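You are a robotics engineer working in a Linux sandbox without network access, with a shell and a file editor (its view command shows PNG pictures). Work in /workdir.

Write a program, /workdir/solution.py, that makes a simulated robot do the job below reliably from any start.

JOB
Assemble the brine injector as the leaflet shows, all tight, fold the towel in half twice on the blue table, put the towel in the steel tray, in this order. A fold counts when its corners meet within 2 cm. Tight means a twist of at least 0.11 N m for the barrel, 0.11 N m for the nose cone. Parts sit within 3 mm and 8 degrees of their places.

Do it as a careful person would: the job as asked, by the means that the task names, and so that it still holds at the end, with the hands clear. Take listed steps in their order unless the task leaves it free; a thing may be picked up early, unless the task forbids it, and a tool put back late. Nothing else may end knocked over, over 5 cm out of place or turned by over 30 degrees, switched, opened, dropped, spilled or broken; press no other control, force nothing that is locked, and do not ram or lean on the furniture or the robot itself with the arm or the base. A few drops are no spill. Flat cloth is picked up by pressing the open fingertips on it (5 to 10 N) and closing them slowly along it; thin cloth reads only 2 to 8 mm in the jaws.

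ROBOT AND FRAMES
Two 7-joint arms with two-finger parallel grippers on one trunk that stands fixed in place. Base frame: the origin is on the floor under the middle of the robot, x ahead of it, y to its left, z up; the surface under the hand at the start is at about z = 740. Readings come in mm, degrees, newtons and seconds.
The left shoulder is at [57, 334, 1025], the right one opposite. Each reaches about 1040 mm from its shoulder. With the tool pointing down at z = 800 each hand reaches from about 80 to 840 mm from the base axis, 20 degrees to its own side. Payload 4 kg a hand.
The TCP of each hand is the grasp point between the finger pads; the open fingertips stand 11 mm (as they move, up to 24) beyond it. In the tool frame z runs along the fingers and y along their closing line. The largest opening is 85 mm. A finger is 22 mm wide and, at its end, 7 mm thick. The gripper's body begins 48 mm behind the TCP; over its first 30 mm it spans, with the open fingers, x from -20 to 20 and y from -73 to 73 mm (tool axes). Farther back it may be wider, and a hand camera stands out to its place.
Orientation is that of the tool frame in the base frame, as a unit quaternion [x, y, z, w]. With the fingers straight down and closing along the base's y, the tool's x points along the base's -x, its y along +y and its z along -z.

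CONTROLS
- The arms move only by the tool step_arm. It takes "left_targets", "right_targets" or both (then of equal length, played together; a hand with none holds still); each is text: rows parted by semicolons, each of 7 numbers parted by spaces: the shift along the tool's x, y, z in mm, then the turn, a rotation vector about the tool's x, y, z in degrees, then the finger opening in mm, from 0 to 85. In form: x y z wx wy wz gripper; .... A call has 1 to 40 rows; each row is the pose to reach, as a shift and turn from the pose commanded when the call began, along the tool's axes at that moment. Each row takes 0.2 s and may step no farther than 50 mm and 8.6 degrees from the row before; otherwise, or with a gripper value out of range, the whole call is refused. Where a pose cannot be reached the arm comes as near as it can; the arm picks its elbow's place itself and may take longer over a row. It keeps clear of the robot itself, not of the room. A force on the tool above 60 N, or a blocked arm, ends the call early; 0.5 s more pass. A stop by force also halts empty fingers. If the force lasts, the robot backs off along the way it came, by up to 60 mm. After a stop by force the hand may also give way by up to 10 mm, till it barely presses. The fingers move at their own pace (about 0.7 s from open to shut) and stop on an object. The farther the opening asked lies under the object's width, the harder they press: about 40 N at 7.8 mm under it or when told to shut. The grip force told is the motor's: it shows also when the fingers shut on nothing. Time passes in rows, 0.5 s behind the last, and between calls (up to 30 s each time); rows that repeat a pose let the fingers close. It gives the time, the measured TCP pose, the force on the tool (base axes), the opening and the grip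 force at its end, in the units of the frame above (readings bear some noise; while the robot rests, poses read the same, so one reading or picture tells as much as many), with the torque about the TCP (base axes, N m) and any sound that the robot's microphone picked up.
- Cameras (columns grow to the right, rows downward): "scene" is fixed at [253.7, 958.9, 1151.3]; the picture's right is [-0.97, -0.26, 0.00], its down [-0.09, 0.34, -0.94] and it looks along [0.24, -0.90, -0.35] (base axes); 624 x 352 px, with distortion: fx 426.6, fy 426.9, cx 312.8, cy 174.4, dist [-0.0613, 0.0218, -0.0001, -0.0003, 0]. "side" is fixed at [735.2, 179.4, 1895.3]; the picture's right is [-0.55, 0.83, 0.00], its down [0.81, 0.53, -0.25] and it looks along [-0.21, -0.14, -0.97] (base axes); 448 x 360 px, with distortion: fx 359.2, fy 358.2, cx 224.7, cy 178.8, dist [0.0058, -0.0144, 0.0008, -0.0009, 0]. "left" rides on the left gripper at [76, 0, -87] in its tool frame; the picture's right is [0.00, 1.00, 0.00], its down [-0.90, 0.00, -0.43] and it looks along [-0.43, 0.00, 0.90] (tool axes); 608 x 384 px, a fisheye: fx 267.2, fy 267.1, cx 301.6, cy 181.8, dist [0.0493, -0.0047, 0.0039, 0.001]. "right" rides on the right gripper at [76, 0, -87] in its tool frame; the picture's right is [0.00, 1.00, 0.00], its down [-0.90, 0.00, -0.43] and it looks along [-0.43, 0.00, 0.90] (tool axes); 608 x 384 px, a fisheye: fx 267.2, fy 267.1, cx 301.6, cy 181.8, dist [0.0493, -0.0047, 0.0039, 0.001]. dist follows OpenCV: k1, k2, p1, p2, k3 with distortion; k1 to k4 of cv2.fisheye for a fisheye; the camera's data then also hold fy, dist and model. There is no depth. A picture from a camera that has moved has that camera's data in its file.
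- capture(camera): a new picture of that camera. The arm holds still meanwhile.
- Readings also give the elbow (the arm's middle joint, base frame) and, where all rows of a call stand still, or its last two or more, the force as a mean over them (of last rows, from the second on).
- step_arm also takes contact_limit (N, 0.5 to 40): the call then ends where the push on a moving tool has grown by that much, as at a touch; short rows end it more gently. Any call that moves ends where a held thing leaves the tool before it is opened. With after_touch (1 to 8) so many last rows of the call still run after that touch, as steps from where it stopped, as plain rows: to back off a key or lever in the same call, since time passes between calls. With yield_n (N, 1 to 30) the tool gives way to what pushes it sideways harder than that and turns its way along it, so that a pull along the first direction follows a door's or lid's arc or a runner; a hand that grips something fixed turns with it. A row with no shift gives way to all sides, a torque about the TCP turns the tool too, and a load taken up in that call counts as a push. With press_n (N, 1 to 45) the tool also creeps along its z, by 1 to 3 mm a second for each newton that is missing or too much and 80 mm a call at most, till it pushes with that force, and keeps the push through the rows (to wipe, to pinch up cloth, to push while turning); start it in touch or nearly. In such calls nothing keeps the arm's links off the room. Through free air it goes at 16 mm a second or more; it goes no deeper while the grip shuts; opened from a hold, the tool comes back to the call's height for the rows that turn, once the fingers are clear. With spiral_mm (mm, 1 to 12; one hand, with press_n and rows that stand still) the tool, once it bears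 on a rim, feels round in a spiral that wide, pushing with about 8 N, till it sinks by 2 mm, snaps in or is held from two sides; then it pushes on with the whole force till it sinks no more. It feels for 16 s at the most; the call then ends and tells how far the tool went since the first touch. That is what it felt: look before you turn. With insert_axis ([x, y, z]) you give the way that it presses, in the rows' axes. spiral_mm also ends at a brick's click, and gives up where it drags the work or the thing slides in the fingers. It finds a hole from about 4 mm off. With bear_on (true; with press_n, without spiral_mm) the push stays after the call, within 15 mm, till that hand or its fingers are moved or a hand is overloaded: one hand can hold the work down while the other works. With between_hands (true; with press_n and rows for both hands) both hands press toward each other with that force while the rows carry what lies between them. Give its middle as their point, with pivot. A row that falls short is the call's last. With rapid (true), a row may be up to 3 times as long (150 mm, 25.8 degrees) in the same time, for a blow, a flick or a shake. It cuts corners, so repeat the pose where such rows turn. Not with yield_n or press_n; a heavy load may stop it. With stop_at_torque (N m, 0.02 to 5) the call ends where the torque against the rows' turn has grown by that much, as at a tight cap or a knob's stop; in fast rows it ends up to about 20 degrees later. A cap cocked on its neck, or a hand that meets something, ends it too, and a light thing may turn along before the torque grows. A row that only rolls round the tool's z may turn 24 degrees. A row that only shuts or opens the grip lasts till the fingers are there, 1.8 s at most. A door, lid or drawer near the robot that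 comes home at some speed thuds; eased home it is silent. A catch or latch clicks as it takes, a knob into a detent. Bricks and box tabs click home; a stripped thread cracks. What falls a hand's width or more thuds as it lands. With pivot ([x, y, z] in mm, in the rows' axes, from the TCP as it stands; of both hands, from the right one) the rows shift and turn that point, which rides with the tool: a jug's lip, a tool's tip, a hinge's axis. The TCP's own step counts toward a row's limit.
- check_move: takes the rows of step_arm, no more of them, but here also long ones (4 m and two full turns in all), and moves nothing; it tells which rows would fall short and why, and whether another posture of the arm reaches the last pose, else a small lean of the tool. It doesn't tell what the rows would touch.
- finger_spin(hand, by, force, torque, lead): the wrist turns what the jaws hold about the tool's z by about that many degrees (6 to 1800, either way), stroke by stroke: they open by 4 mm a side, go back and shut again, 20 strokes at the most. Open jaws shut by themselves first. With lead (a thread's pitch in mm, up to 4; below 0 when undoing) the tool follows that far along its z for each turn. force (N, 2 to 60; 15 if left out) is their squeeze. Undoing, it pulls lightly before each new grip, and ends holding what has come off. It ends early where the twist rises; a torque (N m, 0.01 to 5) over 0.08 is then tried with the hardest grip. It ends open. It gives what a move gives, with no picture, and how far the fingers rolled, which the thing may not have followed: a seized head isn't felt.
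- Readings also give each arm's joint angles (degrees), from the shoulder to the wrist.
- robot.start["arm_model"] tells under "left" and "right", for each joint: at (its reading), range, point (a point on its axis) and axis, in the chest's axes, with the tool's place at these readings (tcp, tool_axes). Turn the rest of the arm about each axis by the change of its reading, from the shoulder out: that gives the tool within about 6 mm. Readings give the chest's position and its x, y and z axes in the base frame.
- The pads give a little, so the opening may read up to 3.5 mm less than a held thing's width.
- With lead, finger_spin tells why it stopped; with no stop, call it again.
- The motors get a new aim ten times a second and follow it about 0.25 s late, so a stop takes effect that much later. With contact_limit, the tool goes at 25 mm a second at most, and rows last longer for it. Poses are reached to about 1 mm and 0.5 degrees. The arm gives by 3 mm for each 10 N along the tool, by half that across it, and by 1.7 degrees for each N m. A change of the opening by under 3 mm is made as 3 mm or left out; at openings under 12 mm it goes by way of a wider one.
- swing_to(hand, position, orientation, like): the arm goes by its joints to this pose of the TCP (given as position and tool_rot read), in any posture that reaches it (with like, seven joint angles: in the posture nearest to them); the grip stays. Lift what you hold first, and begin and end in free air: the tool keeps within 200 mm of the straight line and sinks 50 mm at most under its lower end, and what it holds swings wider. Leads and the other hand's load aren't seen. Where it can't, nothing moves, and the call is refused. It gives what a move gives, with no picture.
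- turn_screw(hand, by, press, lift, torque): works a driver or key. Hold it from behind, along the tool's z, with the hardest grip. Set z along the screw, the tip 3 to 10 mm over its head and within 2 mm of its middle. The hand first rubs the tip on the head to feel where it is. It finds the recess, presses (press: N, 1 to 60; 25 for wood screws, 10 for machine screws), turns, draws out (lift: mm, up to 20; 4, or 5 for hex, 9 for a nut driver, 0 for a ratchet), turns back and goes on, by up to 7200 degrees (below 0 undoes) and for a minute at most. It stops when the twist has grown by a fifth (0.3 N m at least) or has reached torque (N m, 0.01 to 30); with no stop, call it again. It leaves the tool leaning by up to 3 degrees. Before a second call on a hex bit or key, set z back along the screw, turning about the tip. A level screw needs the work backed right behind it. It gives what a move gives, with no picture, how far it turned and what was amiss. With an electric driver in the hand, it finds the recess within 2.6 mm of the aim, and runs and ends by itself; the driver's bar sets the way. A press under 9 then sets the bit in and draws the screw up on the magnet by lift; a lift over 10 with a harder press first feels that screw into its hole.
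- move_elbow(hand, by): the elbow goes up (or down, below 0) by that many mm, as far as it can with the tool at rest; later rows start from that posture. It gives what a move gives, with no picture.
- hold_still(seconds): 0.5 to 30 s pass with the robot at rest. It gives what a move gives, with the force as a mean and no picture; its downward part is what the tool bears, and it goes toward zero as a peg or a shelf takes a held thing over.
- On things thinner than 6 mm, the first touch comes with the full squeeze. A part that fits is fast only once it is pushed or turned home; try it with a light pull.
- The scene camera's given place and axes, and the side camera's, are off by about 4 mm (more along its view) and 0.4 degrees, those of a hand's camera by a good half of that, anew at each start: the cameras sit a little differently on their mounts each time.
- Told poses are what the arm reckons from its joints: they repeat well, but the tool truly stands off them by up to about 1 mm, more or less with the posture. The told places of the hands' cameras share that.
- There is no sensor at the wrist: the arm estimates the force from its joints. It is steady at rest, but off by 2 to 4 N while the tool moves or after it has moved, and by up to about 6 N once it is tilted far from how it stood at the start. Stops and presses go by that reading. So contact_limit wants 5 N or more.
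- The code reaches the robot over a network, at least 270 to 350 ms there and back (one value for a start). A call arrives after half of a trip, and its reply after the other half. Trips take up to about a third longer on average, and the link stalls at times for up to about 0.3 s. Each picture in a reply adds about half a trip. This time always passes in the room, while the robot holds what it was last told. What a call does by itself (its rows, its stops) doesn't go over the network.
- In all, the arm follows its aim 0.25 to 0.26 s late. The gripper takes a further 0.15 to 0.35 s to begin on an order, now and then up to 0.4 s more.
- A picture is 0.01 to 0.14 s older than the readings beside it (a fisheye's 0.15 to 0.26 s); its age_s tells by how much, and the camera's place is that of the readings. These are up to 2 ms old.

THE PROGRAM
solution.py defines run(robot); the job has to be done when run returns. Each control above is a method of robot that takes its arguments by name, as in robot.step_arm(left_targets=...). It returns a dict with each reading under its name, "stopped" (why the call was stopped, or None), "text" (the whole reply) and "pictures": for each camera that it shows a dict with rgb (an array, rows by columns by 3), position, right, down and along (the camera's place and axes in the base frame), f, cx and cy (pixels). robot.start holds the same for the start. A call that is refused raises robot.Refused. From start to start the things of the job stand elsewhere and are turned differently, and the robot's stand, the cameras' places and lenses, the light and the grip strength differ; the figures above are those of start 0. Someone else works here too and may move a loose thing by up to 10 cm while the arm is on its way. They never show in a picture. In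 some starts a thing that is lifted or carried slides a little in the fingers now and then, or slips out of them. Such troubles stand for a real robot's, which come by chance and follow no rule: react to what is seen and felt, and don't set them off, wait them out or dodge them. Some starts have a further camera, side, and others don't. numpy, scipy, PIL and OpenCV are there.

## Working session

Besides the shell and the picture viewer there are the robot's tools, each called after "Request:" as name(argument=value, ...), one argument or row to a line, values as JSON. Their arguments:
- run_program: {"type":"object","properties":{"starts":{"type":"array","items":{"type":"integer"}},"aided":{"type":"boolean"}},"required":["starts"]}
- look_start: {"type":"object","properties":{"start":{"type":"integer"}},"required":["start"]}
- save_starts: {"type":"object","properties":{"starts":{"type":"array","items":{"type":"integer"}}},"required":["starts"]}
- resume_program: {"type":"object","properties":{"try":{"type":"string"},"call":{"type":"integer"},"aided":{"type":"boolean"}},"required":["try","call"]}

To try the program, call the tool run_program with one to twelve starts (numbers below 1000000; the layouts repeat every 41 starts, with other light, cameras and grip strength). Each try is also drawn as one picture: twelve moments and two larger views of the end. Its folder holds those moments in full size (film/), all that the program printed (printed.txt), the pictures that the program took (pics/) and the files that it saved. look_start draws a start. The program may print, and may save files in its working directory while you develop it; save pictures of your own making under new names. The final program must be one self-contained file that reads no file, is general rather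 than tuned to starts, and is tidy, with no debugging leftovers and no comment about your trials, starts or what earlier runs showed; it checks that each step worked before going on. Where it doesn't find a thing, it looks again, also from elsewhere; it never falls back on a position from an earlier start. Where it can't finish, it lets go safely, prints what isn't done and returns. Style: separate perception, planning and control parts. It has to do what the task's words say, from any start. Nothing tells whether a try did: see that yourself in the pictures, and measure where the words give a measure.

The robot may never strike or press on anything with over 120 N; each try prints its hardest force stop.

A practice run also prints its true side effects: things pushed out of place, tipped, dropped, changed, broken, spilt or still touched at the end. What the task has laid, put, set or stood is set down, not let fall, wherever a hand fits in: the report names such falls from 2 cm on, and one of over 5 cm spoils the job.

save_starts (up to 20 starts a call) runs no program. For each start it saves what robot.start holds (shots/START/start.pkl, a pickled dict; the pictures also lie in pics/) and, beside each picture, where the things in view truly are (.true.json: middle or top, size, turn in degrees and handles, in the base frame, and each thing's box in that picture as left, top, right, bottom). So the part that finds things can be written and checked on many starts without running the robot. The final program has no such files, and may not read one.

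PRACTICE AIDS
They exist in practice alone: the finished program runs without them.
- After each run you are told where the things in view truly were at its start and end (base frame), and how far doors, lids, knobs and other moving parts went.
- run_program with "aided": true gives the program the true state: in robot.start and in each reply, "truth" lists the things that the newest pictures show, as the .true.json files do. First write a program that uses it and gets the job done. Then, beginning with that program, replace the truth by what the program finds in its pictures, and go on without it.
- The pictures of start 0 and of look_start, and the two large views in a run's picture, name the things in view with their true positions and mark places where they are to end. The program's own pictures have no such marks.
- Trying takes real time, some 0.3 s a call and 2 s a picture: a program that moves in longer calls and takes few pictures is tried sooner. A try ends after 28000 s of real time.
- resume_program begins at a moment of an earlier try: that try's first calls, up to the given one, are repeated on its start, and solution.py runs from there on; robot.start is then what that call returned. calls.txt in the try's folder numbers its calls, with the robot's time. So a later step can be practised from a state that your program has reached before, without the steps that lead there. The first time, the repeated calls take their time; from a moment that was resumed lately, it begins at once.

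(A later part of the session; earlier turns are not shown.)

```bash
cd /workdir; cat src/j_scout.py src/h_plan2.py
```

```text
# ---------------------------------------------------------------------------
# Control: looking for things
# ---------------------------------------------------------------------------

class Scout:
    """Finds the things with the hands' cameras."""

    SEARCH_ORDER = (CAP, CONE, PISTON, COLLAR, GUARD, NEEDLE, PLUNGER, NOZZLE, BARREL, SPRING)

    def __init__(self, rig):
        self.rig, self.things = rig, rig.things
        self.doubted = []

    def overview(self):
        """Find the large things from high up; returns the views."""
        rig = self.rig
        views = [rig.view(arm, rig.robot.start["pictures"][arm.name]) for arm in rig.arms]
        table, _ = locate_table(views)

        def over(y):
            places = lattice((-30, -80, -130, -200), (160, 180, 200), (-20, -30))
            return [Pose(table.p + (dx, y, 325), down(yaw, pitch)) for dx, yaw, pitch in places], np.arange(len(places)) / 12

        for left, right in ((330, -170), (130, -370), (450, -20)):
            with rig.avoiding(Body(Shape(Box((0, -600, 0), (340, 500, 265))), table)):
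                rig.lead(rig.left, rig.choices(rig.left, *over(left)), 85, over(right))
            views += [rig.look(arm) for arm in rig.arms]
            for i, arm in enumerate(rig.arms if len(views) == 4 else ()):
                arm.mount = camera_mount(views[i::2], arm.width)
                for view in views[i::2]:
                    view.pose = view.pose @ arm.mount
            found = find_furniture(views)
            missing = [name for name, (_, score) in found.items() if score < 0.45]
            if not missing:
                self.things.update({name: body for name, (body, _) in found.items()})
                return views
        raise Failure(f"the {missing[0]} is not to be found")

    def survey(self):
        """Find everything that the job needs."""
        rig, things = self.rig, self.things
        far = self.overview()
        table, middle = things["table top"].pose, things["stand"].pose @ vec(-10, 0, 35)
        with rig.avoiding(Body(Shape(Box((-340, -130, 0), (300, 615, 135))), table)):
            views = [self.look_down(table @ vec(x, 360, 0), 300) for x in (20, -130, -270)]
            for yaw in (230, 130):
                places = lattice((240, 265, 290), yaw + vec(-15, 0, 15), (-15, 0, 15))
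                poses = [viewpoint(middle, distance, down(*angles)) for distance, *angles in places]
                views.append(self.look_from(rig.left, poses, places[:, 0] / 40))
        stand, _ = refine(things["stand"], views[-2:], (5, 5, 1.5, 0, 0, 2), reaches=(5, 3, 2, 1.5))
        things["stand"] = stand.at(stand.pose.shifted((TABLE_Z - stand.pose.p[2]) * Z))
        things["towel"] = find_towel(views + far[2:], things) or self.hunt_towel()
        for part in self.SEARCH_ORDER:
            body, score = search(part, views + far[2:3], things, self.doubt)
            if score > 0.7 * part.least_score:
                things[part.name] = body
        for part in self.SEARCH_ORDER:
            if part.name not in things:
                self.hunt(part, things["board"].middle)
        self.note_pegs(things[PLUNGER.name].middle - things["board"].middle)

    def note_pegs(self, way):
        """The board's holders; it looks the same from both ends, but the plunger's lies this way."""
        pose = self.things["board"].pose
        self.things["pegs"] = Body(BOARD_PEGS, pose @ Pose(np.zeros(3), turn(Z, 180 * (pose.R[:, 0] @ way < 0))))

    def mind_board(self, view):
        """Look for the board anew if this view shows the bare table where it was."""
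        pixels = view.project(self.things["board"].pose @ frame_points((-145, -50), (145, 50), 10, 12)[None])
        bare = sample(view.likeness("blue"), pixels)[(sample(np.float32(view.open_to_view), pixels) > 0.9) & view.shows(pixels)]
        if (bare > 0.7).sum() > max(4, len(bare) / 5):
            with contextlib.suppress(Failure):
                self.find_again("board", find_board)
                self.note_pegs(self.things["pegs"].pose.R[:, 0])
            return False
        return True

    def look_from(self, arm, poses, costs, opening=85):
        rig = self.rig
        rig.lead(arm, rig.choices(arm, poses, costs), opening, rig.aside(rig.other(arm), poses[costs.argmin()].p), stay=True)
        return rig.look(arm)

    def look_down(self, spot, distance):
        """A view from above of the table round a spot."""
        places = lattice(distance + vec(0, 40, 80), (120, 150, 180, 210, 240), range(-50, 11, 10))
        poses = [viewpoint(vec(*spot[:2], TABLE_Z), far, down(*angles), 14) for far, *angles in places]
        costs = np.abs(places - (distance, 180, -10)) @ (1 / vec(60, 30, 20))
        return self.look_from(self.rig.left if spot[1] > -60 else self.rig.right, poses, costs)

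    def close_look(self, arm, part, other_pose):
        """A near and open view of a part, that makes a good pair with one from another pose of the hand."""
        body = self.things[part.name]
        places = lattice((170, 210, 260), range(0, 360, 20), (0, -20, 20, -40, -60))
        poses = [viewpoint(body.middle, distance, down(*angles), 4) for distance, *angles in places]
        points = body.pose @ body.shape.samples(15)
        screens = [other for other in self.rig.planner.obstacles(part.name, "table", "board", "pegs")
                   if other.distance(body.middle[None])[0] < 120]
        costs = [6 * unseen(points[::max(1, len(points) // 12)], pose, screens) + other_pose.gap(pose)[1] / 60
                 + abs(angle_between(pose @ CAMERA.p - body.middle, other_pose @ CAMERA.p - body.middle) - 45) / 12 for pose in poses]
        facing = np.abs(units(np.array([pose @ CAMERA.p for pose in poses]) - body.middle) @ body.axis)
        costs += places[:, 0] / 40 + 20 * self.doubt(body) * self.rig.chance.random(len(poses))
        return self.look_from(arm, poses, costs + 12 * (part.bore > 0) * shortfall(facing, 0.9), max(arm.opening, 25))

    def doubt(self, body):
        """What it counts against a match that closer looks there have shown no such part."""
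        return 0.12 * sum(other.shape is body.shape and norm(other.middle - body.middle) < 20 for other in self.doubted)

    def confirm(self, part, views):
        """Set a part's pose by these views, the newest last; if they don't show it there, look for it. Tells which."""
        known = self.things[part.name]
        body, score = recognise(part, views, known.middle, self.things, 12)
        if body:
            score = min(score, 1.3 * match([Evidence(views[-1], part, self.things)], body, (1.5,)))
        if body and score > part.least_score * max(1 - 2 * self.doubt(known), 0.5):
            self.things[part.name] = part.at(matched(part, known.pose, body.pose))
            return self.mind_board(views[-1])
        self.doubted.append(self.things.pop(part.name))
        self.mind_board(views[-1])
        self.hunt(part, known.middle)
        return False

    def round_of_views(self, spot, distance):
        """Views of the table, of a spot first and then of all the rest, the nearest first."""
        spots = self.things["table top"].pose @ lattice((-230, -20, 190), (-470, -160, 150, 460), [0])
        for place in [spot, *sorted(spots, key=lambda place: norm(place - spot))]:
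            try:
                view = self.look_down(place, distance)
            except Trouble:
                continue
            yield view

    def hunt(self, part, spot):
        """Look for a part that is not where it was."""
        best, views = (None, 0.0), []
        for view in self.round_of_views(spot, 290):
            views = [*views[-1:], view]
            best = max(best, search(part, views, self.things, self.doubt), key=lambda found: found[1])
            if best[1] > part.least_score + 0.05:
                break
        if best[1] < 0.5 * part.least_score:
            raise Failure(f"the {part.name} is not to be found")
        self.things[part.name] = best[0]

    def hunt_towel(self):
        for view in self.round_of_views(self.things["table top"].pose @ vec(-200, 0, 0), 400):
            towel = find_towel([view], self.things)
            if towel:
                return towel
        raise Failure("the towel is not to be found")

    def find_again(self, name, finder):
        """Look where one of the large loose things is now."""
        for view in self.round_of_views(self.things[name].middle, 380):
            body, score = finder([view.without(self.things["leaflet"], self.things["stand"])])
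            if score > 0.55:
                self.things[name] = body
                return
        raise Failure(f"the {name} is not to be found")


# ---------------------------------------------------------------------------
# Planning: how to hold a part
# ---------------------------------------------------------------------------

@dataclasses.dataclass(eq=False)
class Hold:
    tool: Pose  # in the part's frame
    width: float
    slant: tuple  # (azimuth, tilt) of the fingers against the part's axis
    backoff: float  # how far the open hand draws back till it is clear of the part
    cost: float


@dataclasses.dataclass
class Access:
    """The hand at a part, where it takes it up or lets it go."""

    hold: Hold
    part: Pose
    opening: float
    lift: float
    cost: float
    joints: np.ndarray = None  # rows: at the part, drawn back, lifted
    lean: tuple = (0, 0, 0)  # of the hand once it is drawn back

    @property
    def tool(self):
        return self.part @ self.hold.tool

    @property
    def back(self):
        return (self.tool @ Pose(-self.hold.backoff * Z)).turned(from_rotvec(self.lean))

    @property
    def over(self):
        return self.tool.shifted(self.lift * Z)

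    @property
    def stops(self):
        return list(zip((self.tool, self.back, self.over), self.joints))


def shortfall(value, enough):
    """From 1 at nothing to 0 at enough."""
    return np.maximum(1 - value / enough, 0) ** 2


@functools.cache
def holds_of(part):
    """The ways in which the pads get a fair hold of a part."""
    holds = {}
    tilts = (0, 12, 24, 35, 45, 55, 70, 90, 110, 135)[:8 if part in (COLLAR, SPRING) else 10]
    for grip in part.grips:
        tip, line = fingertip(grip.width), lattice([0], [grip.wing], spaced(grip.low, grip.high, 0.5))
        azimuths = (90, 270) if grip.wing else range(0, 360, 30) if part.wings else (0,)
        spots = lattice(np.linspace(grip.high, grip.low, 5), (0, -7, 7), (2, 3.5, 5, 8, 12, 18))
        for slant in itertools.product(azimuths, {sign * tilt for tilt in tilts for sign in (1, -1)}):
            R = down(*slant)
            for height, aside, depth in spots:
                tool = Pose(vec(0, grip.wing, height) - R @ vec(aside, 0, tip - depth), R)
                local = tool.inverse() @ line
                touched = local[(np.abs(local[:, 0]) < 10) & (local[:, 2] < tip - 1) & (local[:, 2] > tip - 35)]
                key = (grip, slant, *np.rint(tool.p @ R / min(1.5, (grip.high - grip.low) / 7)))
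                if len(touched) < 7 or key in holds:
                    continue
                x, _, z = touched.mean(0)
                cost = (3 * shortfall(len(touched) / 2, 12) + shortfall(len(touched) / 2, 26) + (x / 8) ** 2
                        + 8 * shortfall(tip - local[np.abs(local[:, 0]) < 10, 2].min(), 6) + max(tip - z - 16, 0) / 4
                        + abs(slant[1]) / 40 + 4 * (grip is not part.grips[0]))
                backoff = np.clip(tip - (tool.inverse() @ part.shape.vertices)[:, 2].min() + 25, 45, 95)
                holds[key] = Hold(tool, grip.width, slant, backoff, cost)
        for key in [key for key in holds if key[0] is grip]:
            balls = placed_at(hand_balls(grip.width + 2), [holds[key].tool])[0]
            if (part.shape.distance(balls[:, :3]) - balls[:, 3] * np.where(balls[:, 3] > 5, 1.15, 1)).min() < 0.5:
                del holds[key]
    return list(holds.values())


def end_holds_of(part):
    """Holds from end to end, which are good only for putting a lying part elsewhere."""
    length, R = part.shape.height, down(0, 90) @ turn(Z, 90)
    return [Hold(Pose(part.shape.middle - R @ vec(aside, 0, fingertip(length) - depth), R), length, (), 55, 8 - depth / 2 + abs(aside) / 4)
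            for aside in range(-8, 9, 2) for depth in (2, 4) if length < 72]


def presses_of(part):
    """The lowest edge of the shut fingers on a part's top. The needle goes between them, and they bear on its hub."""
    width, top = (7.0, 19.5) if part is NEEDLE else (0.0, part.shape.height)
    slants = [(down(0, tilt), tilt) for tilt in (0, 12, -12, 24, -24, 35, -35, 55, -55)]
    return [Hold(Pose(top * Z - R @ vec(-11 * np.sign(R[2, 0]), 0, fingertip(width)), R), width, (0, tilt), 45, abs(tilt) / 12)
            for R, tilt in slants]


def likenesses(part, pose, either_way=True):
    """The poses in which a part looks the same; the first has its y level."""
    if part.wings:
        return [pose @ Pose(np.zeros(3), turn(Z, spin)) for spin in (0, 180)]
    poses = [pose] + [upended(part, pose)] * (part.either_way_up and either_way and not part.ends_known)
    return [one @ Pose(np.zeros(3), turn(Z, bearing(one.R[2]) + spin)) for one in poses for spin in range(0, 360, 15)]


class Station:
    """One end of a transfer: the poses a part may have there, and how far it is lifted from them."""

    def __init__(self, planner, arm, part, poses, lift=40.0, costs=0.0):
        self.planner, self.arm, self.part, self.poses, self.lift = planner, arm, part, poses, lift
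        self.costs = np.zeros(len(poses)) + costs
        self.p, self.R = np.array([pose.p for pose in poses]), np.array([pose.R for pose in poses])
        self.guesses = {}

    def guess(self, holds):
        """For each hold and pose a first guess of the cost, from the arm's reach and the table alone."""
        fresh = {hold.slant: hold for hold in sorted(holds, key=lambda hold: -hold.cost) if hold.slant not in self.guesses}
        for slant, hold in fresh.items():
            tools = [pose @ hold.tool for pose in self.poses]
            spans = np.array([norm(t.p - self.arm.kinematics.hand * t.R[:, 2] - self.arm.kinematics.shoulder) for t in tools])
            usable = np.flatnonzero((spans < 760) & (self.R[:, 2] @ hold.tool.R[:, 2] < 0.3))
            cost = np.full(len(tools), np.inf)
            if len(usable):
                cost[usable] = np.minimum(self.arm.kinematics.postures([tools[i] for i in usable])[1].min(1), 8)
            self.guesses[slant] = cost + self.costs + self.skew(self.R @ hold.tool.R)
        lowest = [self.p[:, 2] + ((hold.tool @ hand_balls(hold.width)[:, :3]) @ self.R[:, 2].T - hand_balls(hold.width)[:, 3:]).min(0)
                  for hold in holds]
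        return np.where(np.array(lowest) > TABLE_Z + 1, [self.guesses[hold.slant] for hold in holds], np.inf)

    @staticmethod
    def skew(R):
        """What it costs that the fingers don't close on a level line."""
        return (R[:, 2, 1] / 0.25) ** 2

    def crowding(self, opening, p, R, shifts):
        """What it costs that the hand comes near things, at these poses and shifted from them."""
        balls = hand_balls(opening) + np.outer(hand_balls(opening)[:, 3] > 20, (0, 0, 0, 7))
        balls = np.concatenate([placed(balls, p + shift, R) for shift in shifts], 1)
        things = self.planner.things
        plate, forks = (Body(shape, things["stand"].pose) for shape in (PLATE, FORKS))
        levels = gaps(balls, [things["table"], things["board"], plate], 6).min(1)
        others = gaps(balls, [forks, *self.planner.obstacles("table", "board", "stand", "towel", self.part.name)], 8).min(1)
        towel = gaps(balls, [things["towel"]], 10).min(1)
        cost = 2 * shortfall(levels, 6) + 4 * shortfall(others, 8) + np.minimum(1 - towel / 10, 2)
        return np.where((levels > 1) & (others > 1.2), cost, np.inf)

    def best(self, hold, guesses):
        """The cheapest access with this hold, or None."""
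        rows = np.argsort(guesses)[:min(np.isfinite(guesses).sum(), 48)]
        p, R = self.p[rows] + self.R[rows] @ hold.tool.p, self.R[rows] @ hold.tool.R
        cost = self.crowding(hold.width, p, R, [rise * Z for rise in (0, min(15, self.lift), self.lift / 2, self.lift)])
        rows, p, R, cost = (values[np.isfinite(cost)] for values in (rows, p, R, cost))
        if not len(rows):
            return None
        back = [-way * R[:, :, 2] for way in (0, 10, 22, hold.backoff)]
        openings = np.minimum(hold.width + vec(13, 6), 85)
        spread = np.array([self.crowding(opening, p, R, back) + extra for opening, extra in zip(openings, (0, 1.5))])
        cost = cost + spread.min(0) + self.skew(R)
        for i in np.argsort(cost + guesses[rows])[:4]:
            access = Access(hold, self.poses[rows[i]], openings[spread[:, i].argmin()], self.lift, cost[i] + self.costs[rows[i]])
            if np.isfinite(cost[i]):
                access.joints, strain = self.planner.posture(self.arm, [access.tool, access.back, access.over])
                if np.isfinite(strain):
                    return dataclasses.replace(access, cost=access.cost + strain)
        return None


def plan_transfer(holds, stations, patience=40):
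    """The cheapest accesses to the stations that share one hold, or None."""
    guesses = [station.guess(holds) for station in stations]
    bounds = np.array([hold.cost for hold in holds]) + sum(guess.min(1) for guess in guesses)
    best, least = None, np.inf
    for i in np.argsort(bounds):
        patience -= best is not None
        if bounds[i] >= least - 0.2 or not patience:
            break
        accesses = []
        for station, guess in zip(stations, guesses):
            if None not in accesses:
                accesses.append(station.best(holds[i], guess[i]))
        cost = np.inf if None in accesses else holds[i].cost + sum(access.cost for access in accesses)
        if cost < least:
            best, least = accesses, cost
    return best, least


def matched(part, old, new):
    """Of the poses in which the part looks as at the new one, that nearest to the old."""
    if part.wings:
        return min(likenesses(part, new), key=lambda pose: old.gap(pose)[1])
    axis = new.R[:, 2] * (np.sign(new.R[:, 2] @ old.R[:, 2]) if part.either_way_up else 1)
    R = align(old.R[:, 2], axis) @ old.R
    return Pose(new @ part.shape.middle - R @ part.shape.middle, R)


def seat_pose(part, stand):
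    return stand.pose @ Pose(vec(part.place, 0, part.seat))


def seat_station(planner, arm, part):
    """The hand had best not look along the same line as its helper."""
    poses = likenesses(part, seat_pose(part, planner.things["stand"]).shifted(part.slide * Z), False)
    return Station(planner, arm, part, poses, part.depth + 35, [0.8 * pose.R[1, 0] ** 2 for pose in poses])


def threaded_by(part, pose, stand):
    """How far a part has got on to what takes it."""
    above = pose @ part.shape.middle - seat_pose(part, stand) @ part.shape.middle
    return max(part.entry - part.seat - above[2], 0) if norm(above[:2]) < 6 and above[2] > -4 else 0


def pick_station(planner, arm, part, pose):
    return Station(planner, arm, part, likenesses(part, pose), 40 + threaded_by(part, pose, planner.things["stand"]))


def plan_press(planner, arm, part, pose):
    """The access to a part that is to be pressed home from above, or None."""
    accesses, _ = plan_transfer(presses_of(part), [Station(planner, arm, part, likenesses(part, pose), 55)])
    return accesses and accesses[0]


def plan_spin(planner, arm, part, pose):
    """The access from straight above to a part on its thread, or None. Leaning as it rises spares the arm's reach."""
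    hold = min((hold for hold in holds_of(part) if hold.slant == (0, 0) and abs(hold.tool.p[0]) < 1), key=lambda hold: hold.cost)
    lean = 7 * unit(np.cross(Z, arm.kinematics.shoulder - pose.p))
    accesses = [Access(hold, spun, hold.width + 16, 10, 0, lean=lean) for spun in likenesses(part, pose, False)]
    for access in accesses:
        access.joints, access.cost = planner.posture(arm, [access.tool, access.back, access.over])
    return min((access for access in accesses if access.joints is not None), key=lambda access: access.cost, default=None)


def free_spot(things, part):
    """A place on the table with room round it and in easy reach."""
    spots = things["stand"].pose @ lattice(range(-260, 61, 15), range(-230, 331, 15), [8])
    others = [body for name, body in things.items() if name not in ("table", "table top", part.name)]
    room = gaps(np.pad(spots, ((0, 0), (0, 1))), others, 150) - part.shape.extent
    rim = (TABLE_TOP.vertices.max(0) - np.abs(things["table top"].pose.inverse() @ spots))[:, :2].min(1) - part.shape.extent
    cost = 12 * shortfall(room, 65) + 12 * shortfall(rim, 55) + np.linalg.norm((spots - vec(490, 280, 0))[:, :2] / (90, 200), axis=1)
    return spots[cost.argmin()]


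def rest_station(planner, arm, part):
    """Ways to set a part down in a free place, at what it costs the first arm to get it from there on to its seat."""
    spot, seat, poses, costs = free_spot(planner.things, part), seat_station(planner, planner.arms[0], part), [], []
    lies = [(np.eye(3), 2.0 * (part.shape.height > 45))]
    lies += [(turn(Z, yaw) @ turn(Y, 90), 6.0 * part.wings) for yaw in range(0, 180 if part in (COLLAR, SPRING) else 360, 45)]
    for R, risk in lies:
        pick = pick_station(planner, seat.arm, part, resting(part, spot, R, TABLE_Z))
        poses += pick.poses
        costs += [risk + min(plan_transfer(holds_of(part), [pick, seat], 8)[1], 30)] * len(pick.poses)
    return Station(planner, arm, part, poses, costs=costs)


@dataclasses.dataclass
class Transfer:
    arm: Arm
    part: Part
    pick: Access
    place: Access
    kind: str  # "seat", "aside", or "push" with the fingers shut


def plan_push(planner, arm, part):
    """Pushing a part along with the shut fingers, out of a tight spot to where it can be taken, or None."""
    body, options = planner.things[part.name], []
    station, points = pick_station(planner, arm, part, body.pose), body.pose @ part.shape.samples(6)
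    shut, floor = Hold(Pose(np.zeros(3)), 0.0, (), 70, 0), level_under(body.middle, planner.things)
    for angle, length in itertools.product(range(0, 360, 30), (25, 42, 65, 90)):
        way = planner.things["stand"].pose.R @ heading(angle)
        track = np.pad(points + spaced(0, length, 6)[:, None, None] * way, ((0, 0), (0, 0), (0, 1)))
        rubbing = -gaps(track + (0, 0, 2, 0), planner.obstacles(part.name, "towel"), 0).min()
        behind = vec(*body.middle[:2], floor + 3.5) - (((body.middle - points) @ way).max() + 13) * way
        tools = [Pose(behind + aside * np.cross(Z, way), down(bearing(way) + yaw)) @ Pose(-fingertip(0) * Z)
                 for aside in range(-10, 11) for yaw in (90, 270)]
        shifts = [*np.outer((15, 40, 70), Z), *np.outer(spaced(0, length + 5, 7), way), (length + 5) * way + 40 * Z]
        costs = station.crowding(0.0, np.array([t.p for t in tools]), np.array([t.R for t in tools]), shifts)
        shift = length * way
        options += [(cost + rubbing + norm((t.p - behind)[:2]) / 5 + length / 20, t, shift) for cost, t in zip(costs, tools) if rubbing < 7]
    tried = []
    for cost, tool, shift in sorted(options, key=lambda option: option[0]):
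        joints, _ = planner.posture(arm, [tool, tool.shifted(70 * Z), tool.shifted(shift)]) if cost < np.inf else (None, 0)
        if joints is not None and not any(shift is other for other in tried):
            tried.append(shift)
            moved, hold = body.pose.shifted(shift), dataclasses.replace(shut, tool=body.pose.inverse() @ tool)
            if plan_transfer(holds_of(part) + end_holds_of(part), [pick_station(planner, arm, part, moved)], 1)[0]:
                return Transfer(arm, part, *(Access(hold, pose, 0.0, 70, cost, joints) for pose in (body.pose, moved)), "push")
    return None


def plan_step(planner, arm, part, loose, final):
    """The next transfer towards getting a part on to its seat (final) or just elsewhere, or None.

    It may be a detour by a free place, the removal of a loose neighbour that is in the way, or a push."""
    def pick(subject):
        return pick_station(planner, arm, subject, planner.things[subject.name].pose)

    def detour(subject):
        return plan_transfer(holds_of(subject) + end_holds_of(subject), [pick(subject), rest_station(planner, arm, subject)])

    def distance(other):
        return planner.things[other.name].distance(planner.things[part.name].pose @ part.shape.vertices).min()

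    direct, cost = plan_transfer(holds_of(part), [pick(part), seat_station(planner, arm, part)]) if final else (None, np.inf)
    aside, total = detour(part) if cost > 9 else (None, np.inf)
    if direct or aside:
        return Transfer(arm, part, *aside, "aside") if total + 2 < cost else Transfer(arm, part, *direct, "seat")
    for other in sorted((other for other in loose if other is not part and other.name in planner.things), key=distance):
        aside = distance(other) < 25 and detour(other)[0]
        if aside:
            return Transfer(arm, other, *aside, "aside")
    return plan_push(planner, arm, part)
```

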